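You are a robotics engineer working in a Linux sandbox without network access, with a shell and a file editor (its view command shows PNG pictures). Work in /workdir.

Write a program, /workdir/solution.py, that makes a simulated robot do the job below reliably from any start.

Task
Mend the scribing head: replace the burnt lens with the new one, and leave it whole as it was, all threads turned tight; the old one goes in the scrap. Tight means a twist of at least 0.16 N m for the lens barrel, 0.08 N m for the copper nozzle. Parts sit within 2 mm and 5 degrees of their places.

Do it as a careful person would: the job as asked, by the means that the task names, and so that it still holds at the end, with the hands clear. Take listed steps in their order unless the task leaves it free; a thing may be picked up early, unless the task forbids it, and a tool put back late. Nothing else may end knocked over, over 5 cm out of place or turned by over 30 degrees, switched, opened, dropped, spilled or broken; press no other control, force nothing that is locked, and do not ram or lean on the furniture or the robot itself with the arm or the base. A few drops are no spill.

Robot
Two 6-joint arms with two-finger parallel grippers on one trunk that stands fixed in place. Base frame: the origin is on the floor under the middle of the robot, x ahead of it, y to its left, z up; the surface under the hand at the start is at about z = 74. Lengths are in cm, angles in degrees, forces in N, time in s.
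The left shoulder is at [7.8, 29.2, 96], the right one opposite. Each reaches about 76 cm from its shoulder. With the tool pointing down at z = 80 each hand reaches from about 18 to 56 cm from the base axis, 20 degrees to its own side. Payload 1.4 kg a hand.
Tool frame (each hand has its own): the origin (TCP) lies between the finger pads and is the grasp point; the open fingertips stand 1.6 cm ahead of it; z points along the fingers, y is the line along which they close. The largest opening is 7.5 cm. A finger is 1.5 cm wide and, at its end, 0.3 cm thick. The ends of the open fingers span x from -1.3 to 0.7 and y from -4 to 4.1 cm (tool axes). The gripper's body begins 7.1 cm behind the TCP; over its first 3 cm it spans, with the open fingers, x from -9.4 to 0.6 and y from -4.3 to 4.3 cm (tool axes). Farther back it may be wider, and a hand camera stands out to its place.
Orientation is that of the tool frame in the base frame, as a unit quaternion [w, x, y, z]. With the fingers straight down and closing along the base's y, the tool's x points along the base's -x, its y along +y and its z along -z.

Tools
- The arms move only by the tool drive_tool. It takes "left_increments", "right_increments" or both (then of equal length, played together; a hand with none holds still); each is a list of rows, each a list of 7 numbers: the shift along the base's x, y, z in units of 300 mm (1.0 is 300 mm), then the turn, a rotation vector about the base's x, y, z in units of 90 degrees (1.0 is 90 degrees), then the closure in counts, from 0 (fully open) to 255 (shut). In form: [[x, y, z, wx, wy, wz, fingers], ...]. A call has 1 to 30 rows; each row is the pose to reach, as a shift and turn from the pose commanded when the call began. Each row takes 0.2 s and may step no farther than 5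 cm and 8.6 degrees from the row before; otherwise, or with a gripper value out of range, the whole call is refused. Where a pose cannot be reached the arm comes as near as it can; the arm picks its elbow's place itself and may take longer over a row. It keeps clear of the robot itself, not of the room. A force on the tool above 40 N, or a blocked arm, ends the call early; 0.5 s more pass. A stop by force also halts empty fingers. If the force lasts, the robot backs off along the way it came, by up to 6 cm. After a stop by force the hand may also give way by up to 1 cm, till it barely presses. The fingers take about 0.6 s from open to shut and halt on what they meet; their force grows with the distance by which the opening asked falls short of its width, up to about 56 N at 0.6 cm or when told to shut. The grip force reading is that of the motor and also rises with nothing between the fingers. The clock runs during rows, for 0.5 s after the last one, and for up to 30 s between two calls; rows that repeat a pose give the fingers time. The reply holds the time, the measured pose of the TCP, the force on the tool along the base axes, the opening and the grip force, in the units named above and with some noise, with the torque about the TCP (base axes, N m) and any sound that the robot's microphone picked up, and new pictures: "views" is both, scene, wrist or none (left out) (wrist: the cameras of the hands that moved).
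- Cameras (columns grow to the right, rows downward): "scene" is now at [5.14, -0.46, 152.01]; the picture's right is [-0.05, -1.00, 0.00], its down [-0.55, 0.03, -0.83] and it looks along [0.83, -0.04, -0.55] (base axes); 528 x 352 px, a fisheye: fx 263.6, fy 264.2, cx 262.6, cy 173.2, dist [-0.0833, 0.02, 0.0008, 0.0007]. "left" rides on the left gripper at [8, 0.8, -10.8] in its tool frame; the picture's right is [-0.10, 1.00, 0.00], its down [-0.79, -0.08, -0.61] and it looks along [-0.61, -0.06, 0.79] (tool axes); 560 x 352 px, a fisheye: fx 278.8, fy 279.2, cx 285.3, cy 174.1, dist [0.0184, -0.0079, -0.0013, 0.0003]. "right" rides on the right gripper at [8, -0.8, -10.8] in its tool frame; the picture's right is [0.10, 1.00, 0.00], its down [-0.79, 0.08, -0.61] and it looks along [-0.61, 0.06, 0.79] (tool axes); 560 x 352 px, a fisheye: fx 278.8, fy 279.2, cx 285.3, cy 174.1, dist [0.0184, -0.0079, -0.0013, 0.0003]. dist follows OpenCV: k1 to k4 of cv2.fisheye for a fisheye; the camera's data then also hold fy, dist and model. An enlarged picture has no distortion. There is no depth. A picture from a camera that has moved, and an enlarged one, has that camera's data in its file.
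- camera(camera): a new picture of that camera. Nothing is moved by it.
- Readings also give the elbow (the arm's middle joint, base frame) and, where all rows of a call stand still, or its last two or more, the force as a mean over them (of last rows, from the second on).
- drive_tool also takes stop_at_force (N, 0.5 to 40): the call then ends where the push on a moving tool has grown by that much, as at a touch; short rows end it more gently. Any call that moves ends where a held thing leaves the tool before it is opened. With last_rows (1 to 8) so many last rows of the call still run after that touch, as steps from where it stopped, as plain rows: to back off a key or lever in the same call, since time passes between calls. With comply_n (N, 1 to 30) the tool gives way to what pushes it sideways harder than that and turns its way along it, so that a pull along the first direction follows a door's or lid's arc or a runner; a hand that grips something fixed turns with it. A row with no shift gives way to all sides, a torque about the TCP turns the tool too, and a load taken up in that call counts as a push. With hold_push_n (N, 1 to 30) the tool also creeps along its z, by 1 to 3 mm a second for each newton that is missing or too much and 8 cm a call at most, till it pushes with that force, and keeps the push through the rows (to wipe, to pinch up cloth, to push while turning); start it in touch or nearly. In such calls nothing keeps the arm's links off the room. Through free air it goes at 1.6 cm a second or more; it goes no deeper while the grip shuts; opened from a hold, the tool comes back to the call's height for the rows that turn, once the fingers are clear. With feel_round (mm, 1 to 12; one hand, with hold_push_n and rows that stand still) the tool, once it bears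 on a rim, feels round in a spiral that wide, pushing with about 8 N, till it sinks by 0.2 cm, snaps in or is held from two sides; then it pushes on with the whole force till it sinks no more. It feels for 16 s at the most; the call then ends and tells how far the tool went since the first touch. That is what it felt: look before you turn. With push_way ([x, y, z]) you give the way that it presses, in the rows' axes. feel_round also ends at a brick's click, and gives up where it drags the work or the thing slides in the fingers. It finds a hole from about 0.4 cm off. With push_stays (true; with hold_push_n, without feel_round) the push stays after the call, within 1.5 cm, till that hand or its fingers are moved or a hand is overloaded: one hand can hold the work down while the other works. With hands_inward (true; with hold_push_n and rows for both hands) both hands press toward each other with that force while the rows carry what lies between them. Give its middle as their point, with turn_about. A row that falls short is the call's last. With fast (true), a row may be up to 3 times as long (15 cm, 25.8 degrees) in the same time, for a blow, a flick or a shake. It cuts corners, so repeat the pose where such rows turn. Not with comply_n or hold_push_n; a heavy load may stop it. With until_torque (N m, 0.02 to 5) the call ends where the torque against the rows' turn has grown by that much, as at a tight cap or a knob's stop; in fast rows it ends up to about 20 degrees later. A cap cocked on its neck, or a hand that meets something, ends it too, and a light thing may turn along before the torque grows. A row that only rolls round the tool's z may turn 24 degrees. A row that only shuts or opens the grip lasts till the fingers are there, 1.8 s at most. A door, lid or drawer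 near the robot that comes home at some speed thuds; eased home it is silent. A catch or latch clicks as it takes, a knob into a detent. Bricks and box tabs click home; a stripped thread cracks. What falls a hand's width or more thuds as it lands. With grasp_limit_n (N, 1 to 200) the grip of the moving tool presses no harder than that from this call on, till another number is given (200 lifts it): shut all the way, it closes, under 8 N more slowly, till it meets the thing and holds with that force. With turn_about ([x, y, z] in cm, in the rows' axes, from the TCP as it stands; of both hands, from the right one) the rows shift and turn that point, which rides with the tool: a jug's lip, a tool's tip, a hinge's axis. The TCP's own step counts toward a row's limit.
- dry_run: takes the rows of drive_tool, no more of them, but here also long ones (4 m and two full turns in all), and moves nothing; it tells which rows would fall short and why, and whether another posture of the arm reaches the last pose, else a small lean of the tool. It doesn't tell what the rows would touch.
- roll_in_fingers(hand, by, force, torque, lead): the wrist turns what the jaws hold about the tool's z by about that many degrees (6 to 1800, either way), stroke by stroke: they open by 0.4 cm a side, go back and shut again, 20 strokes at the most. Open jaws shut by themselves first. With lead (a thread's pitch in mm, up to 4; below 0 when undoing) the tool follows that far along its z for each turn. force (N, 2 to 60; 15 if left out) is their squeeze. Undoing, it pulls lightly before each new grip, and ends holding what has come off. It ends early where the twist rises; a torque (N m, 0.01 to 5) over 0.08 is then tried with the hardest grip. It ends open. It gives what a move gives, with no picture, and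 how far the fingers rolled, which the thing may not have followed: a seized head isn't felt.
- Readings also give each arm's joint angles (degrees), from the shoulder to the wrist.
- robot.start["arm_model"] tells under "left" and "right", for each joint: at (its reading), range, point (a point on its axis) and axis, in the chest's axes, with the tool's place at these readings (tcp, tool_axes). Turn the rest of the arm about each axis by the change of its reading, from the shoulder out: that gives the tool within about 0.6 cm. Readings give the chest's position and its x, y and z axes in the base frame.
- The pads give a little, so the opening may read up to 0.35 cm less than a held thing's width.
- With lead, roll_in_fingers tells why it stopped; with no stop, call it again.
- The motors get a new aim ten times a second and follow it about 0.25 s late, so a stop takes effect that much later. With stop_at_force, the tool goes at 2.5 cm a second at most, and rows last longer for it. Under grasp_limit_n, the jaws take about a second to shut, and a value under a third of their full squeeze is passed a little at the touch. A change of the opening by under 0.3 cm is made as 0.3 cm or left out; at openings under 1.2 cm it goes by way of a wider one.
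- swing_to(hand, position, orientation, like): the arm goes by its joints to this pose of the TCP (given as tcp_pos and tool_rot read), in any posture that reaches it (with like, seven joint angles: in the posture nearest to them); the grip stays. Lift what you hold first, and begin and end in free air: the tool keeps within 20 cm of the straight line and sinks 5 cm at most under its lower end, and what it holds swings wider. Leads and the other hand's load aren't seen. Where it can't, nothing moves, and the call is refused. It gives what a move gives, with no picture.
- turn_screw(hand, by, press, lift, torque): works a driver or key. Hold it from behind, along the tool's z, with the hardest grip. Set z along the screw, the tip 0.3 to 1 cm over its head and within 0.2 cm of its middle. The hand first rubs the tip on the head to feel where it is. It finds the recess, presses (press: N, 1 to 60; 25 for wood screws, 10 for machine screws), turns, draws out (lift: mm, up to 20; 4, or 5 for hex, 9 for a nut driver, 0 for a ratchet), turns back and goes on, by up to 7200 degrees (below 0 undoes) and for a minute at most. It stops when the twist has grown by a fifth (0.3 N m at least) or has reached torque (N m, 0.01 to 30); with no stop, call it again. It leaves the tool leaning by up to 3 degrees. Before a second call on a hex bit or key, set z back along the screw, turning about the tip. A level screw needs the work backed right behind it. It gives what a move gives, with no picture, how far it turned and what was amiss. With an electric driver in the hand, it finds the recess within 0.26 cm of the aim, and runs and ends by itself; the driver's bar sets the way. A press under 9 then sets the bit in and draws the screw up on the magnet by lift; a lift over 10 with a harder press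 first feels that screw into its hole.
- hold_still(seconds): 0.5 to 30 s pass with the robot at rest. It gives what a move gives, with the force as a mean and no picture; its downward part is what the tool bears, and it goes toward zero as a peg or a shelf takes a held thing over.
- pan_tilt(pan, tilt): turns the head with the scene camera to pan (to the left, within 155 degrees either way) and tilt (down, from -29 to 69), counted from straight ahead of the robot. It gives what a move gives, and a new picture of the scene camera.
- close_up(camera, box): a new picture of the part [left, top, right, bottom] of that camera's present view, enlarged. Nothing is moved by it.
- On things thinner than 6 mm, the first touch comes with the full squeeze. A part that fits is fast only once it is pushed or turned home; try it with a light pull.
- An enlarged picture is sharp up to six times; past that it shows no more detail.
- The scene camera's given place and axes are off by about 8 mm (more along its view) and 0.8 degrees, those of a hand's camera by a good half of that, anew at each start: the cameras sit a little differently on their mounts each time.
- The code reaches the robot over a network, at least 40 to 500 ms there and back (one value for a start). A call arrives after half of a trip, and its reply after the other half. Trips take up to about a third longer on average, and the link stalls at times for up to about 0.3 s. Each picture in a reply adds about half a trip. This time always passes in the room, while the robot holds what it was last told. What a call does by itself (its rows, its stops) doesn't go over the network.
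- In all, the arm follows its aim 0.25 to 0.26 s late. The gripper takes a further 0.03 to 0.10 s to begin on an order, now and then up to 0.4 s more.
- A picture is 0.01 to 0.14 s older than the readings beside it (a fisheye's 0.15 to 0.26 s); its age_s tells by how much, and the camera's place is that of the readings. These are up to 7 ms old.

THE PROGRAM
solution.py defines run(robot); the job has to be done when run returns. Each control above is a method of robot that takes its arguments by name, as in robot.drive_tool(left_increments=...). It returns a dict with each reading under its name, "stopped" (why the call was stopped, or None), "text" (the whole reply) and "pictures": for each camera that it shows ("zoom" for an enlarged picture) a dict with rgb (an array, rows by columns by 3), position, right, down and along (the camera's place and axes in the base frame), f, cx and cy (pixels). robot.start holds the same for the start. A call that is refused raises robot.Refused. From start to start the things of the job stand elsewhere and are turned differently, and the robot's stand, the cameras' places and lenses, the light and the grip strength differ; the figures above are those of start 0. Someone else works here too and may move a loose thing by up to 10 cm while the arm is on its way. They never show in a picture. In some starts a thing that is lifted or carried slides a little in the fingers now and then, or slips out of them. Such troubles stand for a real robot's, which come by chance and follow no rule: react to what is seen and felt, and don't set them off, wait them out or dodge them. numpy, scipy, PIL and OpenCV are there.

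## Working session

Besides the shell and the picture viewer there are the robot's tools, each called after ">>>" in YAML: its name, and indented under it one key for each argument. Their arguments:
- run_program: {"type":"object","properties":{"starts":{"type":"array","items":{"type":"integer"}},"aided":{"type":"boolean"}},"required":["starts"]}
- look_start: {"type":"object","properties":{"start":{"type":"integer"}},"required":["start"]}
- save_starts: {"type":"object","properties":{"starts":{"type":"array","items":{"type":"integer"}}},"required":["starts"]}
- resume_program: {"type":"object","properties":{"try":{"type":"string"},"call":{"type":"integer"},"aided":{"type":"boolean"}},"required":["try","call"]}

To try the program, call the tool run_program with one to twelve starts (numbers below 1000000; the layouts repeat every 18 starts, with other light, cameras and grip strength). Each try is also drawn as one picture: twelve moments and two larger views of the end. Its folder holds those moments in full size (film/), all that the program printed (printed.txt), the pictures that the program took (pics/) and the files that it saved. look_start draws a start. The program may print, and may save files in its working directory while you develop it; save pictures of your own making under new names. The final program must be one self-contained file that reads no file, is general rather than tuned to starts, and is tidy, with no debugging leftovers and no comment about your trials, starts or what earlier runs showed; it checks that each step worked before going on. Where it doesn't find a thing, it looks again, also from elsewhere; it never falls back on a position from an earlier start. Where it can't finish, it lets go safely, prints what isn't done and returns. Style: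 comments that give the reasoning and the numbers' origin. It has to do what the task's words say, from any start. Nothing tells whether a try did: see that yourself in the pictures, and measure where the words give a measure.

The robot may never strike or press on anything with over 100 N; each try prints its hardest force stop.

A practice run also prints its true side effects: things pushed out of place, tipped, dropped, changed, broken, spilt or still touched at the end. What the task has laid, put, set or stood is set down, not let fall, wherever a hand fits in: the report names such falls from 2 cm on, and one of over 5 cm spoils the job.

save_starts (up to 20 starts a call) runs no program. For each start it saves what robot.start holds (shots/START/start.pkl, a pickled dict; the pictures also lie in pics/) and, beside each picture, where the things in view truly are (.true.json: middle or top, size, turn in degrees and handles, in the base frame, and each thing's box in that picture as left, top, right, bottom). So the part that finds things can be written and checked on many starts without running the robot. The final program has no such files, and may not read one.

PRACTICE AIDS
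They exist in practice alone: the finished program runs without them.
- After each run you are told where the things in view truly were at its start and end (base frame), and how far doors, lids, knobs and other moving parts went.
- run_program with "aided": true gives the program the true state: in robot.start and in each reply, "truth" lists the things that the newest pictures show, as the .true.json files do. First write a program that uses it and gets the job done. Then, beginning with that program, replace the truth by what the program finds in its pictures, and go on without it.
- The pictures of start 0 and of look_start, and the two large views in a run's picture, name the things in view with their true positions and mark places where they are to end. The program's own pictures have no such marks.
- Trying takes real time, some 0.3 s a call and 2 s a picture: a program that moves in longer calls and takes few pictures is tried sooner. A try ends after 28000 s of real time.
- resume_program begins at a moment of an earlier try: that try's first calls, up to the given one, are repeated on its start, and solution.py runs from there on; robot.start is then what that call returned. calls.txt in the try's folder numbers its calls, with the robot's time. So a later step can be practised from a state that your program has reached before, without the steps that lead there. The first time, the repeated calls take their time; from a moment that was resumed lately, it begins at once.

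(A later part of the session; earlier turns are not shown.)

```bash
cd /workdir; cat src/a_geometry.py src/b_view.py
```

```text
import contextlib
import copy
import itertools

import cv2
import numpy as np
from scipy import ndimage
from scipy.spatial.transform import Rotation

UP = np.array([0.0, 0.0, 1.0])
BENCH = 74.0                # height of the bench top, from the task


class Trouble(Exception):
    """A step that could not be done, with the reason in words."""


# ---------------------------------------------------------------- geometry
# Lengths are in cm and angles in degrees; a pose is a 4 x 4 matrix.

def unit(v):
    v = np.asarray(v, float)
    return v / np.maximum(np.linalg.norm(v, axis=-1, keepdims=True), 1e-12)


def norm(v):
    return float(np.linalg.norm(v))


def rot(v):
    return Rotation.from_rotvec(np.array(v, float), degrees=True).as_matrix()


def rotvec(R):
    return Rotation.from_matrix(R).as_rotvec(degrees=True)


def pose(p=(0, 0, 0), R=np.eye(3)):
    T = np.eye(4)
    T[:3, :3], T[:3, 3] = R, p
    return T


def inv(T):
    return pose(-T[:3, :3].T @ T[:3, 3], T[:3, :3].T)


def apply(T, P):
    return np.asarray(P, float) @ T[:3, :3].T + T[:3, 3]


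def nudge(T, d):
    """T shifted by d[:3] and turned about its own origin by the rotation vector d[3:]."""
    return pose(T[:3, 3] + d[:3], rot(d[3:]) @ T[:3, :3])


def gap(A, B):
    """The nudge that takes B to A."""
    return np.r_[A[:3, 3] - B[:3, 3], rotvec(A[:3, :3] @ B[:3, :3].T)]


def lifted(T, height):
    return pose(UP * height) @ T


def spin(angle, z=0.0):
    """A turn about a part's own axis, and a step along it."""
    return pose(UP * z, rot(UP * angle))


def standing(xy, yaw=0.0, z=BENCH):
    return pose([xy[0], xy[1], z], rot(UP * yaw))


def yaw_of(T):
    return float(np.degrees(np.arctan2(T[1, 0], T[0, 0])))


def angle_between(a, b):
    return float(np.degrees(np.arccos(np.clip(unit(a) @ unit(b), -1, 1))))


def wrap(angle, period=360.0):
    return (angle + period / 2) % period - period / 2


def tool_pose(point, heading, lean=0.0):
    """Fingers down at `point`, the camera looking along `heading`, the tips swung forward by `lean`."""
    return pose(point, rot(UP * heading) @ rot([0, 180 - lean, 0]))


def heading_of(T):
    return float(np.degrees(np.arctan2(-T[0, 1], T[1, 1])))


def holding(height, lean, back=0.0):
    """A hold, that is an upright part's pose in the tool frame: the pads, 1 cm ahead of the TCP, lie
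    `height` above its underside and `back` short of its axis."""
    return inv(backed(tool_pose([-back, 0, height], 0, lean), 1.0))


def held_at(place, hold, heading):
    """The tool's pose that has a part at `place`, turned about the part's axis to this heading."""
    return place @ spin(heading - heading_of(place @ inv(hold))) @ inv(hold)


def backed(T, distance):
    return T @ pose([0, 0, -distance])


def line(A, B, step=1.0, turn=8.0):
    """Poses on the straight way from A to B, without A."""
    d = gap(B, A)
    n = int(max(1, np.ceil(norm(d[:3]) / step), np.ceil(norm(d[3:]) / turn)))
    return [nudge(A, d * i / n) for i in range(1, n + 1)]


# ---------------------------------------------------------------- pictures

# Mixes of red, green and blue in which a material stands out from what lies beside it.
SHADES = {
    "dark": (-1 / 3, -1 / 3, -1 / 3), "light": (1 / 3, 1 / 3, 1 / 3), "white": (0, 0.3, 0.7),
    "copper": (1, -0.3, -0.7), "brass": (0.3, 0.7, -1), "red": (1, -0.5, -0.5), "blue": (-1, 0, 1),
}
# The hues of the coloured materials, in degrees. Brass has 40, but 21 where it mirrors the red tray.
HUES = {"red": (-15, 9), "copper": (10, 31), "brass": (18, 62), "blue": (-160, -120)}


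class View:
    """A picture with its camera. Colours are divided by the bench's grey, which takes out light and cast."""

    def __init__(self, picture):
        self.rgb = picture["rgb"]
        self.size = np.array(self.rgb.shape[1::-1])
        axes = np.array([picture["right"], picture["down"], picture["along"]]).T
        self.given = pose(picture["position"], Rotation.from_matrix(axes).as_matrix())
        self.T = self.given
        self.focal = np.array([picture["f"], picture.get("fy", picture["f"])])
        self.centre = np.array([picture["cx"], picture["cy"]])
        self.fisheye = np.r_[np.array(picture["dist"])[::-1], 1.0] if picture.get("model") == "fisheye" else None
        pixels = self.rgb[::4, ::4].reshape(-1, 3).astype(np.float32)
        level = pixels.mean(1)
        grey = (np.ptp(pixels, axis=1) < 0.25 * pixels.max(1)) & (level > 0.5 * np.percentile(level, 90))
        self.image = self.rgb / np.median(pixels[grey] if grey.any() else pixels + 1, axis=0)
        self.covers = []        # convex sets of points that hide what lies behind them
        self._shades = {}

    @property
    def eye(self):
        return self.T[:3, 3]

    def pix(self, P):
        c = apply(inv(self.T), np.atleast_2d(P))
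        if self.fisheye is None:
            return c[:, :2] / np.maximum(c[:, 2:], 0.1) * self.focal + self.centre
        r = np.maximum(np.hypot(c[:, 0], c[:, 1]), 1e-9)
        a = np.arctan2(r, c[:, 2])
        return c[:, :2] * (a * np.polyval(self.fisheye, a * a) / r)[:, None] * self.focal + self.centre

    def rays(self, uv):
        m = (np.atleast_2d(uv) - self.centre) / self.focal
        if self.fisheye is not None:
            a = r = np.maximum(np.hypot(m[:, 0], m[:, 1]), 1e-9)
            for _ in range(8):
                a = r / np.polyval(self.fisheye, a * a)
            m = m * (np.tan(np.minimum(a, 1.5)) / r)[:, None]
        return unit(np.c_[m, np.ones(len(m))]) @ self.T[:3, :3].T

    def onto(self, uv, z):
        """Where the rays of these pixels meet the level z."""
        rays = self.rays(uv)
        return self.eye + rays * ((z - self.eye[2]) / np.minimum(rays[:, 2:], -0.02))

    def scale(self, point):
        """Pixels to the centimetre at this point."""
        across = unit(np.cross(self.T[:3, 1], point - self.eye))
        return 10 * norm(np.diff(self.pix([point, point + 0.1 * across]), axis=0))

    def inside(self, uv, border=3):
        return ((uv > border) & (uv < self.size - 1 - border)).all(-1)

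    def shade(self, name, blur=0.8):
        if (name, blur) not in self._shades:
            self._shades[name, blur] = cv2.GaussianBlur(self.image @ np.float32(SHADES[name]), (0, 0), blur)
        return self._shades[name, blur]

    def coloured(self, name):
        """The pixels that have this material's colour."""
        hue, saturation, value = cv2.split(cv2.cvtColor(cv2.GaussianBlur(self.image, (0, 0), 0.8), cv2.COLOR_RGB2HSV))
        if name == "white":     # in shadow it is no lighter than the bench, but always 0.08 to 0.11 warmer
            return (hue < 75) & (saturation > 0.045) & (saturation < 0.25) & (value > 0.85)
        return (wrap(hue) > HUES[name][0]) & (wrap(hue) < HUES[name][1]) & (saturation > 0.35) & (value > 0.25)

    def values(self, image, points):
        """The values of an image of this view at those points that show."""
        uv = self.pix(points)
        return sample(np.float32(image), uv[self.inside(uv) & ~self.behind(uv, self.covers)])

    def covered(self, solids):
        """The same view with more covers."""
        view = copy.copy(self)
        view.covers = self.covers + [solid for solid in solids if apply(inv(self.T), solid)[:, 2].min() > 1]
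        return view

    def behind(self, uv, solids, border=3.0):
        """Which pixels fall on the outline of one of these convex sets of points, or near it."""
        hidden = np.zeros(len(uv), bool)
        for solid in solids:
            corners = cv2.convexHull(self.pix(solid).astype(np.float32))[:, 0].astype(float)
            sides = unit(np.roll(corners, -1, 0) - corners)
            normals = np.c_[sides[:, 1], -sides[:, 0]]
            normals *= np.sign(((corners - corners.mean(0)) * normals).sum(1))[:, None]
            hidden |= (uv @ normals.T - (corners * normals).sum(1)).max(1) < border
        return hidden


def sample(image, uv):
    return ndimage.map_coordinates(image, [uv[..., 1], uv[..., 0]], order=1, mode="nearest")


# ---------------------------------------------------------------- fitting outlines to pictures
# An outline is a table with a row for each point on a part's visible edges: the point, the edge's
# direction, the way out of the material, and the index of the shade that falls off there.

def edge(shade, points, along, out):
    along, out = np.broadcast_to(along, points.shape), np.broadcast_to(out, points.shape)
    return np.c_[points, along, out, np.full(len(points), list(SHADES).index(shade))]


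def arc(shade, radius, z, count, middle=0.0, half=np.pi, centre=(0, 0), side=1):
    a = middle + half * (2 * (np.arange(count) + 0.5) / max(count, 1) - 1)
    out = np.c_[np.cos(a), np.sin(a), np.zeros(count)]
    return edge(shade, out * radius + [*centre, z], np.cross(UP, out), side * out)


def bevel(shade, eye, start, end, out, radius, count):
    """The silhouette of a rounded edge whose axis runs from start to end."""
    points = start + np.linspace(0.06, 0.94, count)[:, None] * (end - start)
    along = unit(end - start)
    normal = unit(np.cross(along, points - eye))
    normal *= np.sign(normal @ out)[:, None]
    return edge(shade, points + radius * normal, along, normal)


def placed(T, edges):
    edges = np.vstack(edges)
    return np.c_[apply(T, edges[:, :3]), edges[:, 3:6] @ T[:3, :3].T, edges[:, 6:9] @ T[:3, :3].T, edges[:, 9]]


def unhidden(view, edges, solids):
    uv = view.pix(edges[:, :3])
    return edges[view.inside(uv) & ~view.behind(uv, solids)]


def in_picture(view, edges):
    """The pixels of an outline, and its outward normals there."""
    uv = view.pix(edges[:, :3])
    along = unit(view.pix(edges[:, :3] + 0.01 * edges[:, 3:6]) - uv)
    normal = np.c_[along[:, 1], -along[:, 0]]
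    out = view.pix(edges[:, :3] + 0.01 * edges[:, 6:9]) - uv
    return uv, normal * np.sign((out * normal).sum(1))[:, None]


def find_edges(view, edges, reach):
    """How far along each normal, within `reach` pixels, the shade falls most steeply, and whether it does."""
    uv, normal = in_picture(view, edges)
    steps = np.arange(-np.ceil(reach) - 1.5, np.ceil(reach) + 1.6, 0.5)
    profile = np.zeros((len(uv), len(steps)))
    for index, shade in enumerate(SHADES):
        rows = edges[:, 9] == index
        if rows.any():
            profile[rows] = sample(view.shade(shade), uv[rows, None] + steps[:, None] * normal[rows, None])
    fall, steps = profile[:, :-2] - profile[:, 2:], steps[1:-1]
    peak = (fall[:, 1:-1] >= fall[:, :-2]) & (fall[:, 1:-1] >= fall[:, 2:])
    # Near edges are favoured, and beyond a clear step more contrast counts for nothing.
    merit = np.minimum(fall[:, 1:-1], 0.12) * peak * np.exp(-0.5 * (steps[1:-1] / reach) ** 2)
    k, rows = merit.argmax(1) + 1, np.arange(len(uv))
    before, at, after = fall[rows, k - 1], fall[rows, k], fall[rows, k + 1]
    offset = steps[k] + 0.25 * np.clip((before - after) / np.minimum(before + after - 2 * at, -1e-6), -1, 1)
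    return uv, normal, offset, merit.max(1) > 0.02      # 2 % of the bench's grey is above the grain


class Fit:
    """A part's pose in a view; `share` of its outline was found there, `doubt` is the pose's covariance."""

    def __init__(self, T, share=0.0, doubt=None):
        self.T, self.share, self.doubt = T, share, doubt


def refine(view, outline, T, slack, reach, prior=None):
    """Pull outline(view, T) on to the picture's edges. `slack` is how far the pose may well lie from
    `prior` (shift and turn, in the base's axes), `reach` how far off the outline may be at first (cm)."""
    prior = T if prior is None else prior
    stiffness = np.diag(1 / np.square(slack))
    reach = max(3.0, reach * view.scale(T[:3, 3]))
    for reach in [*np.geomspace(reach, 3.0, 5), 2.5, 2.5]:
        edges = outline(view, T)
        if len(edges) < 12:
            return Fit(T)
        uv, normal, offset, found = find_edges(view, edges, reach)
        pull = np.stack([((view.pix(edges[:, :3] + 0.01 * e) - uv) * normal).sum(1) / 0.01 for e in np.eye(3)], 1)
        J = np.c_[pull, np.radians(np.cross(edges[:, :3] - T[:3, 3], pull))]
        step, strayed = np.zeros(6), gap(T, prior)
        for width in np.geomspace(reach, max(1.5, reach / 2.5), 4):
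            # Neighbouring points err alike, so each counts as good to a quarter of the width only.
            miss = offset - J @ step
            weight = found / (1 + (2 * miss / width) ** 2) ** 2 / (width / 2) ** 2
            information = J.T @ (J * weight[:, None]) + stiffness
            step = np.linalg.solve(information, J.T @ (weight * offset) - stiffness @ strayed)
        T = nudge(T, step)
    return Fit(T, float(np.mean(found & (np.abs(offset - J @ step) < 1.5))), np.linalg.inv(information))


def search(view, outline, guesses, reach):
    """Slide each guess's outline over the picture by up to `reach` cm; the pose that suits the edges best."""
    best, best_score, slopes = guesses[0], -np.inf, {}
    for T in guesses:
        edges = outline(view, T)
        if len(edges) < 12:
            continue
        edges = edges[::max(1, len(edges) // 80)]
        middle = edges[:, :3].mean(0)
        uv, normal = in_picture(view, edges)
        span = reach * view.scale(middle)
        stride = int(np.clip(span / 22, 2, 5))
        count = int(span // stride)
        shifts = stride * np.mgrid[-count:count + 1, -count:count + 1].reshape(2, -1).T
        score = np.zeros(len(shifts))
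        for index in np.unique(edges[:, 9]).astype(int):
            if (index, stride) not in slopes:
                slopes[index, stride] = np.gradient(view.shade(list(SHADES)[index], 0.7 * stride))
            down, right = slopes[index, stride]
            rows = edges[:, 9] == index
            at = np.clip(np.round(uv[rows]).astype(int)[:, None] + shifts, 0, view.size - 1)
            gx, gy = right[at[..., 1], at[..., 0]], down[at[..., 1], at[..., 0]]
            fall = -(gx * normal[rows, :1] + gy * normal[rows, 1:])
            # Edges that run another way count for little; a step of 20 % of the grey is a full one.
            score += np.clip(2 * fall - np.hypot(gx, gy), 0, 0.11 / stride).sum(0) * stride / len(edges)
        if score.max() > best_score:
            ray = view.rays(view.pix(middle) + shifts[score.argmax()])[0]
            best_score, best = score.max(), pose(view.eye + ray * norm(middle - view.eye) - middle) @ T
    return best
```

```bash
cd /workdir; cat src/c_parts.py
```

```text
# ---------------------------------------------------------------- the parts
# Dimensions were measured in enlarged hand-camera pictures. Each part's frame has its origin in the
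# middle of its underside and z along its axis.

PLATE = np.array([4.2, 3.2, 0.83])      # half length, half width and height of the head's foot plate
WASHERS = [(x, y) for x in (3.4, -3.4) for y in (2.4, -2.4)]
BLOCK, BLOCK_TOP = 2.37, 4.2            # half width and top of the block on the plate
COLLAR_R, COLLAR_TOP = 1.8, 5.2         # the brass collar on the block
SEAT = 4.8                              # underside of a lens that sits in the collar
RING_R, RING_H, MOUTH_R = 1.745, 1.8, 1.5       # the lenses and rings are all of one size
SPIGOT, PITCH = 0.4, 1.4                # each ring's narrower foot sinks into the ring below
RIM_TIGHT, RIM_FREE = 4.3, 4.6          # the barrel's rim above the bench: screwed home, and off its thread
THREAD = 1080                           # that is three turns, at 1 mm a turn
BARREL_R, BARREL_SHOULDER = 2.32, 6.88  # its knurled wall: radius and height
NOZZLE_R, NOZZLE_FOOT, NOZZLE_SHOULDER, NOZZLE_TIP = 1.215, 8.22, 9.15, 10.2    # above the barrel's rim
TRAY_HALF, TRAY_H, TRAY_FLOOR = 5.93, 2.2, 0.4

BURNT, NEW = "burnt lens", "new lens"
ABOVE_LENS = ["spacer ring", "cover window", "gas ring"]        # from the bottom up, as on the leaflet
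RINGS = {BURNT: "brass", NEW: "brass", **dict(zip(ABOVE_LENS, ("white", "red", "blue")))}


def cylinder(T, radius, bottom, top):
    return apply(T, np.vstack([arc("dark", radius, z, 16)[:, :3] for z in (bottom, top)]))


def cuboid(T, half_x, half_y, bottom, top):
    return apply(T, [(x, y, z) for x in (half_x, -half_x) for y in (half_y, -half_y) for z in (bottom, top)])


def facing(view, T, radius):
    """The eye's bearing in the part's frame, and half the angle of a cylinder's wall that it sees."""
    eye = apply(inv(T), view.eye)
    return np.arctan2(eye[1], eye[0]), np.arccos(min(0.95, radius / max(norm(eye[:2]), 1e-6)))


def box_outline(view, T, shade, half, radius, count, foot=True):
    """The silhouette of a box with rounded edges: its near sides' feet and its far sides' tops."""
    eye, edges = apply(inv(T), view.eye), []
    for out in np.array([(1, 0, 0), (-1, 0, 0), (0, 1, 0), (0, -1, 0)], float):
        middle, along = out * (half - radius), np.cross(UP, out) * (half - radius)
        near = (eye - middle) @ out > 0
        middle = middle + UP * (0.75 * radius if near else half[2] - radius)
        if foot or not near:
            edges.append(bevel(shade, eye, middle - along, middle + along, out, radius, count))
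    return edges


def base_outline(view, T):
    """The dark plate and block against the bench, and the washers."""
    plate = box_outline(view, T, "dark", PLATE, 0.12, 24)
    for centre in WASHERS:
        plate += [arc("dark", 0.164, 1.02, 8, centre=centre), arc("light", 0.34, 0.99, 12, centre=centre)]
    block = box_outline(view, T, "dark", np.array([BLOCK, BLOCK, BLOCK_TOP]), 0.12, 16, foot=False)
    return np.vstack([unhidden(view, placed(T, plate), [cuboid(T, BLOCK, BLOCK, PLATE[2], BLOCK_TOP)]),
                      unhidden(view, placed(T, block), [cuboid(T, *PLATE[:2], 0, PLATE[2])])])


def nozzle_outline(view, T):
    """The copper nozzle, in the barrel's frame."""
    bearing, half = facing(view, T, NOZZLE_R)
    edges = [arc("copper", NOZZLE_R, NOZZLE_FOOT, 24, bearing, half), arc("dark", 0.075, NOZZLE_TIP, 6)]
    # The shoulder's far rim shows except where the cone stands before it.
    cone = np.vstack([cylinder(T, 0.18, NOZZLE_TIP, NOZZLE_TIP), cylinder(T, 0.8, NOZZLE_SHOULDER, NOZZLE_SHOULDER)])
    rim = placed(T, [arc("copper", NOZZLE_R, NOZZLE_SHOULDER, 24, bearing + np.pi, np.pi - half)])
    return np.vstack([placed(T, edges), unhidden(view, rim, [cone])])


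def ring_outline(view, T, shade, radius=RING_R, foot=SPIGOT, top=RING_H, bare=True, stands_out=True):
    """A ring's wall against what lies around it, and its rims if it is `bare` of other rings. Its foot
    `stands_out` unless it sits on its own colour. Bevels take 0.02 cm off the edges."""
    bearing, half = facing(view, T, radius)
    edges = [arc(shade, radius - 0.015, foot + 0.02, 24 * stands_out, bearing, 0.92 * half)]
    for out in arc(shade, 1, 0, 2, bearing, 2 * half)[:, :3]:
        edges.append(edge(shade, radius * out + np.outer(np.linspace(foot + 0.2, top - 0.2, 6), UP), UP, out))
    if bare:
        edges.append(arc(shade, radius - 0.03, top - 0.025, 28, bearing + np.pi, 0.95 * (np.pi - half)))
        edges.append(arc(shade, radius - RING_R + MOUTH_R, top, 16, bearing, 1.0, side=-1))
    return placed(T, edges)


def wall_is(view, T, colour, radius, bottom, top):
    """Whether a cylinder's near wall has this colour, as far as it shows."""
    bearing, _ = facing(view, T, radius)
    wall = np.vstack([arc("dark", radius, z, 9, bearing, 0.7)[:, :3] for z in np.linspace(bottom, top, 7)[2:5]])
    coloured = view.values(view.coloured(colour), apply(T, wall))
    return len(coloured) < 6 or coloured.mean() > 0.5


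class Thing:
    """Something on the bench, with the pose T at which it was last seen. A subclass gives its `outline`,
    its `posts` (radius, bottom and top of the cylinders that hold it), and the `mark` by which it is
    spotted from afar (colour, height and width)."""

    yaws = [0]      # the turns in which it looks different
    sure = 0.75     # the share of its outline that tells it from all else in a picture
    rings = ()      # the lenses and rings that it holds, from the bottom up
    T = None
    floor = BENCH   # what it stands on
    hold = None     # its pose in the tool frame, while it is held

    @property
    def height(self):
        return max(top for _, _, top in self.posts())

    def solids(self, T):
        return [cylinder(T, *post) for post in self.posts()]

    def holds(self, part):
        return part is self or bool(set(self.rings) & set(part.rings))

    def seat(self, part):
        """How high on this thing a part's underside lies, or would lie if it were put on."""
        return PITCH * len([ring for ring in self.rings if ring not in part.rings])

    def give(self, part):
        self.rings = [ring for ring in self.rings if ring not in part.rings]

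    def take(self, part):
        self.rings = [*self.rings, *part.rings]

    def visible(self, view, T):
        return unhidden(view, self.outline(view, T), view.covers)

    def guess(self, view, T, reach, yaws):
        return search(view, self.visible, [T @ spin(yaw) for yaw in yaws], reach)

    def genuine(self, view, T):
        """Whether the colours at a pose that suits the outline are this thing's."""
        return True


class Tray(Thing):
    name = "scrap tray"
    yaws = range(0, 90, 6)
    sure = 0.4      # its label breaks the outline, and nothing else is so large and red

    def posts(self):
        return [(1.35 * TRAY_HALF, 0, TRAY_H)]

    def solids(self, T):
        return [cuboid(T, TRAY_HALF, TRAY_HALF, 0, TRAY_H)]

    def mark(self):
        return "red", TRAY_H / 2, 2.4 * TRAY_HALF

    def outline(self, view, T):
        return placed(T, box_outline(view, T, "red", np.array([TRAY_HALF, TRAY_HALF, TRAY_H]), 0.2, 20))


class Barrel(Thing):
    """The barrel with the nozzle on it. Held 4.2 cm above its rim, the nozzle's tip just clears the palm."""

    name = "barrel"
    width, grip_height, grip_force = 2 * BARREL_R, 4.2, 45
    depth = SEAT + SPIGOT + 4 * PITCH - RIM_FREE        # how far it goes down over the stack

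    def posts(self):
        return [(BARREL_R, 0, BARREL_SHOULDER), (NOZZLE_R, BARREL_SHOULDER, NOZZLE_TIP)]

    def mark(self):
        return "copper", NOZZLE_SHOULDER, 2 * NOZZLE_R

    def outline(self, view, T):
        """Grey metal hardly shows against the bench: what does is the nozzle, and the rim before the head."""
        bearing, half = facing(view, T, BARREL_R)
        rim = placed(T, [arc("light", BARREL_R, 0, 30 * (T[2, 3] > BENCH + 3.5), bearing, 0.9 * half)])
        return np.vstack([nozzle_outline(view, T), rim])

    def genuine(self, view, T):
        return wall_is(view, T, "copper", NOZZLE_R, NOZZLE_FOOT, NOZZLE_SHOULDER)


class Pile(Thing):
    """One or more rings, nested from the bottom up. The fingers take the lowest, and the others ride on it."""

    # The fingertips end 0.7 cm under the grip: half a centimetre clear of the ring below.
    width, grip_height, grip_force, depth = 2 * RING_R, 1.6, 15, SPIGOT

    def __init__(self, rings):
        self.rings = list(rings)

    @property
    def name(self):
        return self.rings[0] + " with what is on it" * (len(self.rings) > 1)

    def posts(self):
        return [(RING_R, SPIGOT, SPIGOT + PITCH * len(self.rings))]

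    def mark(self):
        return RINGS[self.rings[-1]], PITCH * len(self.rings), 2.2 * RING_R

    def outline(self, view, T):
        in_collar = abs(T[2, 3] - BENCH - SEAT) < 0.7
        return np.vstack([ring_outline(view, T @ spin(0, PITCH * level), RINGS[ring], bare=ring == self.rings[-1],
                                       stands_out=not (RINGS[ring] == "brass" and in_collar))
                          for level, ring in enumerate(self.rings)])

    def genuine(self, view, T):
        """The burnt glass is scorched orange from 0.5 to 1 cm off its middle; the new one is pale blue."""
        if not all(wall_is(view, T @ spin(0, PITCH * level), RINGS[ring], RING_R, SPIGOT, RING_H)
                   for level, ring in enumerate(self.rings)):
            return False
        glass, eye = arc("dark", 0.75, 1.2, 24)[:, :3], apply(inv(T), view.eye)
        in_mouth = np.linalg.norm((glass + (eye - glass) * (RING_H - 1.2) / (eye[2] - 1.2))[:, :2], axis=1) < MOUTH_R - 0.1
        glass = view.values(view.shade("copper"), apply(T, glass[in_mouth]))
        return self.rings[-1] not in (BURNT, NEW) or len(glass) < 12 or (np.median(glass) > 0.15) == (self.rings[-1] == BURNT)


class Thread:
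    """A part that screws on to the head: its width, the height at which to grip it, the twist to give it
    and the push that keeps the head from turning along."""

    def __init__(self, name, width, height, torque, press):
        self.name, self.width, self.height, self.torque, self.press = name, width, height, torque, press
        self.undone = 0.0       # degrees
        self.tight = False      # whether it has been felt to be tight


class Head(Thing):
    """The base with its collar, the rings in the collar and the barrel, if that is on."""

    name = "head"
    yaws = range(0, 180, 6)

    def __init__(self, rings, barrel):
        self.rings, self.barrel = list(rings), barrel
        # The torque reading errs by up to 0.1 N m, so each twist is well over what the task asks.
        self.thread = Thread("barrel", Barrel.width, RIM_TIGHT + Barrel.grip_height + 0.15, 0.45, 15)
        self.nozzle = Thread("nozzle", 2 * NOZZLE_R, RIM_TIGHT + NOZZLE_FOOT + 0.75, 0.2, 8)
        self.dragged = 0.0      # degrees by which the hand has turned the whole head
        self.askew = False      # whether its topmost part has to come off and go on anew

    @property
    def rim(self):
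        return np.interp(self.thread.undone, [0, THREAD], [RIM_TIGHT, RIM_FREE])

    @property
    def top(self):
        """What shows on the base. The barrel hides the rings."""
        return self.barrel or (Pile(self.rings) if self.rings else None)

    def holds(self, part):
        return part is self.barrel or super().holds(part)

    def place(self, part):
        return self.T @ spin(0, self.seat(part))

    def seat(self, part):
        return self.rim if isinstance(part, Barrel) else SEAT + super().seat(part)

    def give(self, part):
        super().give(part)
        self.barrel, self.askew = None, False

    def take(self, part):
        super().take(part)
        self.barrel = part if isinstance(part, Barrel) else None

    def posts(self):
        posts, top = [(norm(PLATE[:2]), 0, PLATE[2]), (1.4 * BLOCK, 0, BLOCK_TOP), (COLLAR_R, BLOCK_TOP, COLLAR_TOP)], self.top
        return posts + [(radius, self.seat(top) + low, self.seat(top) + high) for radius, low, high in (top.posts() if top else [])]

    def mark(self):
        if not self.top:
            return "brass", COLLAR_TOP, 2 * COLLAR_R
        colour, height, width = self.top.mark()
        return colour, self.seat(self.top) + height, width

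    def outline(self, view, T):
        # Each layer hides what lies below it.
        edges, top = unhidden(view, base_outline(view, T), [cylinder(T, COLLAR_R, BLOCK_TOP, COLLAR_TOP)]), self.top
        edges = np.vstack([edges, ring_outline(view, T, "brass", COLLAR_R, BLOCK_TOP - 0.02, COLLAR_TOP, not top)])
        if top:
            seat = T @ spin(0, self.seat(top))
            edges = np.vstack([unhidden(view, edges, top.solids(seat)), top.outline(view, seat)])
        return edges

    def genuine(self, view, T):
        return not self.top or self.top.genuine(view, T @ spin(0, self.seat(self.top)))

    def guess(self, view, T, reach, yaws):
        """A camera that is a few degrees off sees the nozzle beside its place, so it is sought by itself."""
        if reach < 2 or not self.barrel:
            return super().guess(view, T, reach, yaws)

        def base(view, T):
            edges = self.visible(view, T)
            return edges[apply(inv(T), edges[:, :3])[:, 2] < BLOCK_TOP + 0.05]

        foot = search(view, base, [T @ spin(yaw) for yaw in yaws], reach)
        barrel = search(view, nozzle_outline, [T @ spin(0, self.rim)], reach)
        axis = unit(apply(barrel, UP * NOZZLE_SHOULDER) - foot[:3, 3])
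        return nudge(foot, np.r_[0, 0, 0, np.degrees(np.cross(foot[:3, 2], axis))])


def spot(view, thing, slack, plausible):
    """The best fit of a thing anywhere in a picture, starting from each patch of its mark's colour.
    `plausible` sorts out patches by the place where they would be."""
    colour, height, width = thing.mark()
    patches, _ = ndimage.label(ndimage.binary_closing(view.coloured(colour), iterations=2))
    best = Fit(None)
    for rows, columns in ndimage.find_objects(patches):
        low, high = np.array([columns.start, rows.start]), np.array([columns.stop, rows.stop])
        mark = view.onto((low + high - 1) / 2, BENCH + height)[0]
        whole = view.inside(np.array([low, high])).all()
        if whole and 0.4 < (high - low).max() / view.scale(mark) / width < 1.9 and plausible(mark):
            guess = thing.guess(view, standing(mark), max(2.0, width / 3), thing.yaws)
            fit = refine(view, thing.visible, guess, slack, 0.4, standing(guess[:2, 3], yaw_of(guess)))
            if fit.share > best.share and thing.genuine(view, fit.T):
                best = fit
    return best
```

```bash
cd /workdir; cat src/d_arm.py src/e_bench.py src/f_plan.py
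```

```text
# ---------------------------------------------------------------- the arms

JOINTS = [0, 1, 3, 4, 5, 6]     # of the seven angles in the readings, the third never moves
OPEN, TIP = 7.5, 1.6            # widest opening, and the fingertips ahead of the TCP


# A finger's silhouette in its camera: up the pad's far edge, over the tip and down the finger's back.
# Tool frame, with y counted from the pad's face; triangulated from pictures at several openings.
FINGER = np.array([(-5.03, 0.23, -3.41), (-1.81, -0.01, 0.12), (-0.49, -0.02, 1.56), (0.5, -0.02, 1.6),
                   (0.55, 0.26, 1.7), (0.66, 0.73, -1.2), (0.77, 2.23, -4.97)])


def finger_solids(opening):
    """The two fingers, and the slide that they run on, in the tool frame."""
    tip = np.vstack([FINGER[1:6], [(-2.9, 0.05, -1.2), (0.66, 0, -1.2)]])
    root = np.array([*tip[-3:], (0.8, 2.9, -6.7), (0.8, 0.3, -6.7), (-7.5, 0.3, -6.7)])
    fingers = [(shape + [0, opening / 2, 0]) * [1, side, 1] for side in (1, -1) for shape in (tip, root)]
    return [*fingers, cuboid(pose([-4.3, 0, 0]), 5.1, 6.0, -9.0, -6.5)]


def finger_outline(view, T, opening):
    edges = []
    for side in (1, -1):
        corners = (FINGER + [0, opening / 2, 0]) * [1, side, 1]
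        outward = [(0, -side, 0)] * 3 + [(1, 0, 1)] + [(0, side, 0)] * 2
        for start, end, out, count in zip(corners, corners[1:], outward, (10, 8, 8, 5, 14, 16)):
            points = start + np.linspace(0.15, 0.85, count)[:, None] * (end - start)
            edges.append(edge("dark", points, unit(end - start), out))
    return unhidden(view, placed(T, edges), [])


class Arm:
    """One arm. Its readings are off by degrees, so it carries a model of that error, which every sight of
    the head improves. All poses that go in and out are true ones by that model."""

    # Doubt about each joint's reading: a fixed offset, a drift over 60 degrees of travel, and the sag
    # under the arm's weight (degrees per N m); then about the camera's turn on its mount.
    DOUBT = np.r_[0.7, 2.0, 2.5, 2.5, 2.0, 3.5, [0.4] * 6, 0.01, 0.15, 0.3, 1.0, 1.0, 0.01, [0.45] * 3]

    def __init__(self, robot, side):
        self.robot, self.side = robot, side
        start = robot.start
        model, chest = start["arm_model"][side], pose(start["chest position"], np.array(start["chest axes"]).T)
        self.zero = np.array(model["at"])[JOINTS]
        self.limits = np.array(model["range"])[JOINTS]
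        self.points = apply(chest, np.array(model["point"])[JOINTS])
        self.axes = unit(np.array(model["axis"])[JOINTS] @ chest[:3, :3].T)
        self.tool = chest @ pose(model["tcp"], Rotation.from_matrix(np.array(model["tool_axes"]).T).as_matrix())
        self.shoulder = self.points[0]
        self.errors = np.zeros(len(self.DOUBT))
        self.sightings = []
        self.take(start)
        self.command = self.read
        self.closure = 0
        self.load = None
        self.mount = inv(self.read) @ View(start["pictures"][side]).given    # the camera as the robot places it
        self.mount_error = np.zeros(3)

    # -- kinematics

    def chain(self, angles):
        """For rows of joint angles: the tool's poses, and each joint's point and axis."""
        angles = np.atleast_2d(angles)
        R, t = np.tile(np.eye(3), (len(angles), 1, 1)), np.zeros((len(angles), 3))
        points, axes = [], []
        for point, axis, angle in zip(self.points, self.axes, (angles - self.zero).T):
            points.append(R @ point + t)
            axes.append(R @ axis)
            R = R @ rot(angle[:, None] * axis)
            t = points[-1] - R @ point
        T = np.tile(np.eye(4), (len(angles), 1, 1))
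        T[:, :3, :3], T[:, :3, 3] = R, t
        return T @ self.tool, np.stack(points, 1), np.stack(axes, 1)

    def misreading(self, angles, errors):
        """True minus read joint angles."""
        T, points, axes = self.chain(angles)
        # Rough link masses (kg) suffice: the sag per N m is fitted.
        links = [(1.4, points[:, 1:3].mean(1)), (1.0, points[:, 2:4].mean(1)), (0.45, points[:, 3:5].mean(1)),
                 (0.4, points[:, 5]), (0.7, (T @ [-4, 0, -8, 1])[:, :3])]
        weight = np.stack([sum(mass * 0.098 * (np.cross(UP, centre - points[:, j]) * axes[:, j]).sum(1)
                               for mass, centre in links[max(0, j - 1):]) for j in range(6)], 1)
        usual = np.array([0, 30, 90, 60, 90, 0]), np.array([0, 8, 5, 0, 0, 0])     # a working posture, its torques
        return errors[:6] + errors[6:12] * (angles - usual[0]) / 60 + errors[12:18] * (weight - usual[1])

    def correction(self, angles, errors):
        """What takes a read pose to the true one."""
        angles = np.atleast_2d(angles)
        return self.chain(angles + self.misreading(angles, errors))[0] @ np.linalg.inv(self.chain(angles)[0])

    def solve(self, poses):
        """The joint readings at which the tool truly has these poses, and their room to the joints' ends."""
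        poses = np.array(poses).reshape(-1, 4, 4)
        way = poses[:, :3, 3] - 16 * poses[:, :3, 2] - 4 * poses[:, :3, 0] - self.shoulder      # to the wrist
        bearing = np.degrees(np.arctan2(way[:, 1], way[:, 0]))
        angles = np.tile([0.0, 30, 80, 60, 90, 0], (len(poses), 1))
        angles[:, 0] = bearing * self.axes[0, 2]
        angles[:, 5] = wrap(bearing - np.degrees(np.arctan2(-poses[:, 0, 1], poses[:, 1, 1])))
        for _ in range(14):
            T, points, axes = self.chain(angles)
            # A radian of turn counts as much as 20 cm of way.
            turn = np.radians(rotvec(poses[:, :3, :3] @ T[:, :3, :3].transpose(0, 2, 1)))
            miss = np.c_[poses[:, :3, 3] - T[:, :3, 3], 20 * turn]
            J = np.concatenate([np.cross(axes, T[:, None, :3, 3] - points), 20 * axes], 2)
            step = np.degrees(np.linalg.solve(J @ J.transpose(0, 2, 1) + 0.5 * np.eye(6), J @ miss[..., None])[..., 0])
            angles = angles + step * np.minimum(1, 25 / np.maximum(np.abs(step).max(1, keepdims=True), 1e-9))
        angles = angles - self.misreading(angles - self.misreading(angles, self.errors), self.errors)
        # The elbow is kept 12 degrees short of straight, where the arm would lose a direction.
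        ends = self.limits + np.outer([0, 0, 1, 0, 0, 0], [22, 0])
        room = np.minimum(angles - ends[:, 0], ends[:, 1] - angles).min(1)
        return angles, np.where(np.linalg.norm(miss, axis=1) < 0.02, room, -90)

    # -- readings

    def take(self, reply):
        side = self.side
        w, x, y, z = reply[side + "_tool_rot"]
        self.read = pose(reply[side + "_tcp_pos"], Rotation.from_quat([x, y, z, w]).as_matrix())
        self.angles = np.array(reply[side + "_joint angles"])[JOINTS]
        self.opening = reply[side + "_opening"]
        self.force = np.array(reply.get(side + "_mean force", reply[side + "_contact_force"]))
        self.moment = np.array(reply[side + "_moment"])
        self.reply = reply

    @property
    def T(self):
        return self.correction(self.angles, self.errors)[0] @ self.read

    @property
    def aim(self):
        """Where the hand is told to be."""
        return self.correction(self.angles, self.errors)[0] @ self.command

    @property
    def lag(self):
        return gap(self.read, self.command)

    def bearing(self, point):
        return float(np.degrees(np.arctan2(*(np.asarray(point)[:2] - self.shoulder[:2])[::-1])))

    def distance(self, point):
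        return norm(np.asarray(point)[:2] - self.shoulder[:2])

    # -- moving

    def send(self, rows, **options):
        """Command these poses, as the robot reads them. Returns why it stopped early, if it did."""
        for first in range(0, len(rows), 30):
            chunk = rows[first:first + 30]
            increments = [[*map(float, gap(T, self.command) / [30, 30, 30, 90, 90, 90]), self.closure] for T in chunk]
            self.take(self.robot.drive_tool(**{self.side + "_increments": increments}, views="none", **options))
            stopped = self.reply["stopped"]
            # After a stop the robot commands the place where the hand has got to.
            self.command = self.read if stopped else chunk[-1]
            load = self.load
            if load and self.opening < load.width - 0.8:
                self.load = None
                raise Trouble(f"the {load.name} slipped out of the fingers")
            if load and "left the tool" in (stopped or ""):
                raise Trouble(f"some of the {load.name} slipped out of the fingers")
            if stopped:
                return stopped
        return None

    def follow(self, poses, rest=1, **options):
        """Go through these poses and stay `rest` rows at the last."""
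        angles, room = self.solve(poses)
        if room.min() < 0:
            raise Trouble(f"a pose is out of the {self.side} arm's reach")
        poses = list(self.chain(angles)[0])
        limits = (14.0, 25.0) if options.get("fast") else (4.8, 8.5)
        rows = [T for A, B in zip([self.command] + poses, poses) for T in line(A, B, *limits)]
        return self.send(rows + rows[-1:] * rest, **options)

    def move(self, goal, step=1.0, **options):
        return self.follow(line(self.aim, goal, step), **options)

    def settle(self, goal, tolerance):
        """Move, and make up for what the hand falls short. The servos make up for about half by themselves."""
        for attempt in range(3):
            miss = gap(goal, self.T)
            if norm(miss[:3]) < tolerance:
                break
            self.move(nudge(self.aim, 0.6 * miss) if attempt else goal)

    def open_to(self, width):
        self.load = None
        closure = int(round(255 * (1 - width / OPEN)))
        if closure != self.closure:
            self.closure = closure
            self.send([self.command] * 3)

    def squeeze(self, force, width):
        """Shut the fingers. Whether they have met something this wide; the pads give up to 0.35 cm."""
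        self.closure = 255
        for _ in range(2):      # the gripper is sometimes late
            self.send([self.command] * 4, grasp_limit_n=force)
            if self.opening < width + 0.15:
                break
        return width - 0.45 < self.opening < width + 0.15

    # -- seeing

    def locate(self, view):
        """Put a view of this hand's camera where the camera truly is."""
        view.mount = pose(self.mount_error) @ inv(self.read) @ view.given
        view.T = self.T @ pose(R=rot(self.errors[18:])) @ view.mount
        view.covers = [apply(self.T, solid) for solid in finger_solids(self.opening)]
        return view

    def find_fingers(self):
        """The camera sits up to 1.3 cm from its given place. The fingers in its picture tell where."""
        def outline(view, T):
            return finger_outline(view, T, self.opening)

        view = self.look(apply(self.T, np.vstack([(FINGER[1:6] + [0, self.opening / 2, 0]) * [1, s, 1] for s in (1, -1)])), 35)
        depths = [pose(unit(self.T[:3, 3] - view.eye) * d) @ self.T for d in np.arange(-1.5, 1.6, 0.3)]
        fit = refine(view, outline, search(view, outline, depths, 1.2), [1, 1, 1, 0.3, 0.3, 0.3], 0.25, self.T)
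        if fit.share > 0.6:
            self.mount_error -= apply(inv(self.T), fit.T[:3, 3])
        return fit.share > 0.6

    def learn(self, view, fit, stand):
        """Take in a sight of the head, which stands level on the bench, and fit the error model anew. Sights
        with the same `stand` show it at the same place. Returns the head's pose."""
        _, points, axes = self.chain(self.angles)
        # Play in the joints, about 0.12 degrees each, is what the model can't follow.
        play = np.c_[np.radians(np.cross(axes[0], fit.T[:3, 3] - points[0])), axes[0]]
        doubt = fit.doubt + 0.12 ** 2 * play.T @ play + np.diag(np.square([0.01] * 3 + [0.1] * 3))
        self.sightings.append((self.angles, self.read, view.mount @ inv(view.T) @ fit.T,
                               np.linalg.cholesky(np.linalg.inv(doubt)).T, stand))
        angles, read, seen, weights, stands = map(np.array, zip(*self.sightings))

        def misses(errors, trust):
            heads = self.correction(angles, errors) @ read @ pose(R=rot(errors[18:])) @ seen
            result = np.zeros((len(heads), 6))
            for each in np.unique(stands):
                rows = np.flatnonzero(stands == each)
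                level = standing(heads[rows[-1], :2, 3], yaw_of(heads[rows[-1]]))
                miss = np.c_[heads[rows, :3, 3] - level[:3, 3], rotvec(heads[rows, :3, :3] @ level[:3, :3].T)]
                W = weights[rows] * trust[rows, None, None]
                miss, free = (W @ miss[..., None]).ravel(), W[:, :, [0, 1, 5]].reshape(-1, 3)
                result[rows] = (miss - free @ np.linalg.lstsq(free, miss, rcond=None)[0]).reshape(-1, 6)
            return result.ravel()

        trust = np.ones(len(angles))
        for _ in range(3):
            miss = misses(self.errors, trust)
            J = np.stack([(misses(self.errors + 0.01 * step, trust) - miss) / 0.01 for step in np.diag(self.DOUBT)], 1)
            step = np.linalg.solve(J.T @ J + np.eye(len(self.DOUBT)), -J.T @ miss - self.errors / self.DOUBT)
            self.errors = self.errors + step * self.DOUBT
            # A sight that disagrees with the rest, as of a head that was tipped or pushed, loses its say.
            trust = 1 / np.sqrt(1 + np.square((miss + J @ step).reshape(-1, 6) / trust[:, None]).sum(1) / 16)
        self.trust = trust
        before = view.T
        self.locate(view)
        return view.T @ inv(before) @ fit.T

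    def look(self, points, border=8):
        """An enlarged picture that holds these points."""
        wide = View(self.robot.start["pictures"][self.side])
        wide.T = self.T @ pose(self.mount_error) @ self.mount
        return self.locate(enlarge(self.robot, self.side, wide, points, border))

    def glance(self):
        return self.locate(View(self.robot.camera(camera=self.side)["pictures"][self.side]))


def enlarge(robot, camera, wide, points, border):
    uv = np.clip(wide.pix(points), 0, wide.size)
    # A box under a sixth of the picture's width shows no more detail.
    half = np.clip(np.ptp(uv, axis=0).max() / 2 + border, wide.size[0] / 12, wide.size[1] / 2)
    middle = np.clip((uv.min(0) + uv.max(0)) / 2, half, wide.size - half)
    box = [int(v) for v in (*(middle - half), *(middle + half))]
    return View(robot.close_up(camera=camera, box=box)["pictures"]["zoom"])


# ---------------------------------------------------------------- the bench

class Bench:
    """What the scene camera shows of the bench itself: where it is bare, and where the leaflet stands."""

    CELL, CORNER, SHAPE = 0.5, np.array([10.0, -65.0]), (160, 260)      # a map of all that the arms reach
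    LEAFLET = np.array([14.5, 21.0, 28.7])      # a tilted A3 sheet: how far it leans back, half its width, its height

    def __init__(self, view, head):
        self.shift = np.zeros(2)        # from the scene camera's idea of a place to the arm's
        cells = np.moveaxis(np.indices(self.SHAPE), 0, -1) * self.CELL + self.CORNER
        uv = view.pix(np.c_[cells.reshape(-1, 2), np.full(cells[..., 0].size, BENCH)]).reshape(cells.shape)
        top = cv2.remap(cv2.GaussianBlur(view.image, (0, 0), 0.6), np.float32(uv), None, cv2.INTER_LINEAR)
        around = np.abs(np.linalg.norm(cells - head.T[:2, 3], axis=-1) - 8) < 2
        top = top / np.median(top[around], axis=0)
        light = top.mean(-1)
        tint = np.ptp(cv2.GaussianBlur(top / light[..., None], (0, 0), 1.5), axis=-1)
        self.leaflet = self.find_leaflet(top[..., 0], (tint < 0.08) & (light > 0.65) & (light < 1.2), head)
        # Bare bench has the tint of the grey round the head and no edges. The floor is much alike, but it
        # is not joined to what lies beside or behind the head.
        even = (tint < 0.04) & (np.hypot(*np.gradient(light)) < 0.04) & (np.abs(light - 1) < 0.3)
        regions, _ = ndimage.label(ndimage.binary_opening(even, iterations=3))
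        behind = (cells - head.T[:2, 3]) @ (head.T[:2, 3] if self.leaflet is None else self.leaflet[:2, 0]) > 0
        bare = np.isin(regions, regions[around & behind]) & (regions > 0)
        self.room = ndimage.distance_transform_edt(bare) * self.CELL

    def occupy(self, xy):
        """Something has turned up here."""
        cells = np.moveaxis(np.indices(self.SHAPE), 0, -1) * self.CELL + self.CORNER
        self.room = np.minimum(self.room, np.linalg.norm(cells + self.shift - xy, axis=-1) - 5)

    def at(self, image, xy):
        cells = (np.asarray(xy)[..., :2] - self.shift - self.CORNER) / self.CELL
        return ndimage.map_coordinates(np.float32(image), np.moveaxis(cells, -1, 0), order=1)

    def find_leaflet(self, light, grey, head):
        """Its foot is a long straight step from grey bench to cream paper, somewhere behind the head.
        The pose's x points behind it."""
        best, best_score = None, 0.15
        grid = np.moveaxis(np.mgrid[3:40:self.CELL, -55:55], 0, -1)
        for yaw in range(-76, 77, 2):
            turn = rot(UP * yaw)[:2, :2]
            points = head.T[:2, 3] + grid @ turn.T
            step = self.at(light, points + 0.5 * turn[:, 0]) - self.at(light, points - 0.5 * turn[:, 0])
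            step = np.clip(step, 0, 0.6) * (0.3 + 0.7 * self.at(grey, points - 2 * turn[:, 0]))
            score = ndimage.uniform_filter1d(step, int(2 * self.LEAFLET[1]), axis=1, mode="constant")
            if score.max() > best_score:
                best, best_score = standing(points.reshape(-1, 2)[score.argmax()], yaw), score.max()
        return best

    def in_leaflet(self, points):
        return apply(inv(self.leaflet), points - [*self.shift, 0])

    def printed(self, eye, point):
        """Whether what seems to be at this point is a drawing on the leaflet."""
        if self.leaflet is None:
            return False
        return bool((self.leaflet_gap(np.linspace(eye, point, 200)) < 0.01).any())

    def leaflet_gap(self, points):
        """About how far these points are from the leaflet and the space under it."""
        if self.leaflet is None:
            return np.full(len(points), np.inf)
        (x, y, z), (back, half, height) = self.in_leaflet(points).T, self.LEAFLET
        return np.max([(z * back - x * height) / np.hypot(back, height), np.abs(y) - half - 2, z - height], axis=0)


# ---------------------------------------------------------------- keeping clear

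SHELF = np.array([17.3, 45.0, 86.3])    # the robot's own shelf as dry_run shows it: front, half width, top
HEADINGS = np.arange(-104, 105, 8)      # from the bearing of a place; the wrist rolls 118 degrees either way


def hand_cloud(opening, load=None):
    """Balls (x, y, z, radius) that fill the hand, the camera's line of sight and the load, in the tool frame."""
    points = np.vstack([(2 * solid[:, None] + solid).reshape(-1, 3) / 3 for solid in finger_solids(opening)])
    points = points[np.unique(np.round(points / 1.5), axis=0, return_index=True)[1]]
    if load:
        points = np.vstack([points, *load.solids(load.hold)])
    camera = [(8.9, 0, -12, 2.2), (4.5, 0, -13, 2), (6, 0, -8, 0.5), (4, 0, -5, 0.5)]
    return np.vstack([np.c_[points, np.zeros(len(points))], camera, [(-4.3, 0, z, 4.5) for z in (-13, -18, -23)]])


class Planner:
    """Finds poses and ways for one hand that are within reach and clear of these things."""

    def __init__(self, arm, bench, things, opening, load=None):
        self.arm, self.bench, self.cloud = arm, bench, hand_cloud(opening, load)
        self.posts = [(*thing.T[:2, 3], radius, thing.T[2, 3] + top) for thing in things for radius, _, top in thing.posts()]
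        self.posts.append((*arm.shoulder[:2], 7, 125))      # the arm's own root and upper arm

    def clearance(self, poses):
        poses = np.array(poses)
        points = (self.cloud[:, :3] @ poses[:, :3, :3].transpose(0, 2, 1) + poses[:, None, :3, 3]).reshape(-1, 3)
        x, y, z = points.T
        # The fingertips have to come close to the bench, so it counts as 1.5 cm farther off.
        gaps = [z - BENCH + 1.5, self.bench.leaflet_gap(points), (np.c_[x, np.abs(y), z] - SHELF).max(1)]
        gaps += [np.maximum(np.hypot(x - px, y - py) - radius, z - top) for px, py, radius, top in self.posts]
        return (np.min(gaps, axis=0).reshape(len(poses), -1) - self.cloud[:, 3]).min(1)

    def costs(self, place, hold, back=0.0, rise=0.0):
        """For each heading, how awkward it is to have this hold on a part at `place`, to back off from
        there and to lift it. Returns the headings and their costs, infinite where it can't be done."""
        headings = self.arm.bearing(place[:3, 3]) + HEADINGS
        grips = [held_at(place, hold, heading) for heading in headings]
        poses = [*grips, *(backed(T, back) for T in grips), *(lifted(T, rise) for T in grips)]
        clearance = self.clearance(poses).reshape(3, -1).min(0)
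        room = self.arm.solve(poses)[1].reshape(3, -1).min(0)
        costs = np.abs(HEADINGS) / 150 + 2 * np.maximum(0, 2 - clearance) + np.maximum(0, 15 - room) / 8
        return headings, np.where((clearance > 0.4) & (room > 3), costs, np.inf)

    def best(self, *arguments):
        headings, costs = self.costs(*arguments)
        return costs.min(), headings[costs.argmin()]

    def swing(self, A, B, step):
        """A straight way on which the hand turns about the vertical in the sense that its wrist allows."""
        def heading(T):
            bearing = self.arm.bearing(T[:3, 3])
            return bearing + wrap(heading_of(T) - bearing)

        turn = heading(B) - heading(A)
        rest = gap(pose(B[:3, 3], rot(-UP * turn) @ B[:3, :3]), A)
        count = int(np.ceil(max(1, norm(rest[:3]) / step, (abs(turn) + norm(rest[3:])) / 8)))
        return [nudge(nudge(A, rest * share), np.r_[0, 0, 0, UP * turn * share]) for share in np.arange(1, count + 1) / count]

    def route(self, goal, step):
        """Poses from where the hand is to the goal: straight, or else the shortest of many ways by two corners."""
        start = self.arm.aim
        need = min(1.5, *self.clearance([start, goal])) - 0.15

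        def passable(poses):
            return self.clearance(poses).min() > need and self.arm.solve(poses)[1].min() > 0.5

        straight = self.swing(start, goal, step)
        if passable(straight):
            return straight
        asides = [np.zeros(3)] + [radius * rot(UP * angle)[:, 0] for radius in (5, 11) for angle in range(0, 360, 45)]
        ways = []
        for rise in (0, 2.5, 5, 8, 11, 15):
            corners = []
            for end in (start, goal):
                level = min(start[2, 3], goal[2, 3]) + rise
                options = [pose(aside) @ lifted(end, max(0, level - end[2, 3])) for aside in asides]
                legs = [nudge(end, gap(corner, end) * share) for corner in options for share in (0.25, 0.5, 0.75, 1)]
                good = (self.clearance(legs) > need) & (self.arm.solve(legs)[1] > 0.5)
                corners.append([corner for corner, free in zip(options, good.reshape(-1, 4).all(1)) if free])
            for A, B in itertools.product(*corners):
                places = np.array([start, A, B, goal])[:, :3, 3]
                ways.append((np.linalg.norm(np.diff(places, axis=0), axis=1).sum(), A, B))
        for _, A, B in sorted(ways, key=lambda way: way[0]):
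            if passable(self.swing(A, B, 3)):
                # The hand trails its command by a row or so: a pause at the corners keeps it from cutting them.
                return [*line(start, A, step), A, *self.swing(A, B, step), B, *line(B, goal, step)]
        raise Trouble("no clear way for the hand")
```

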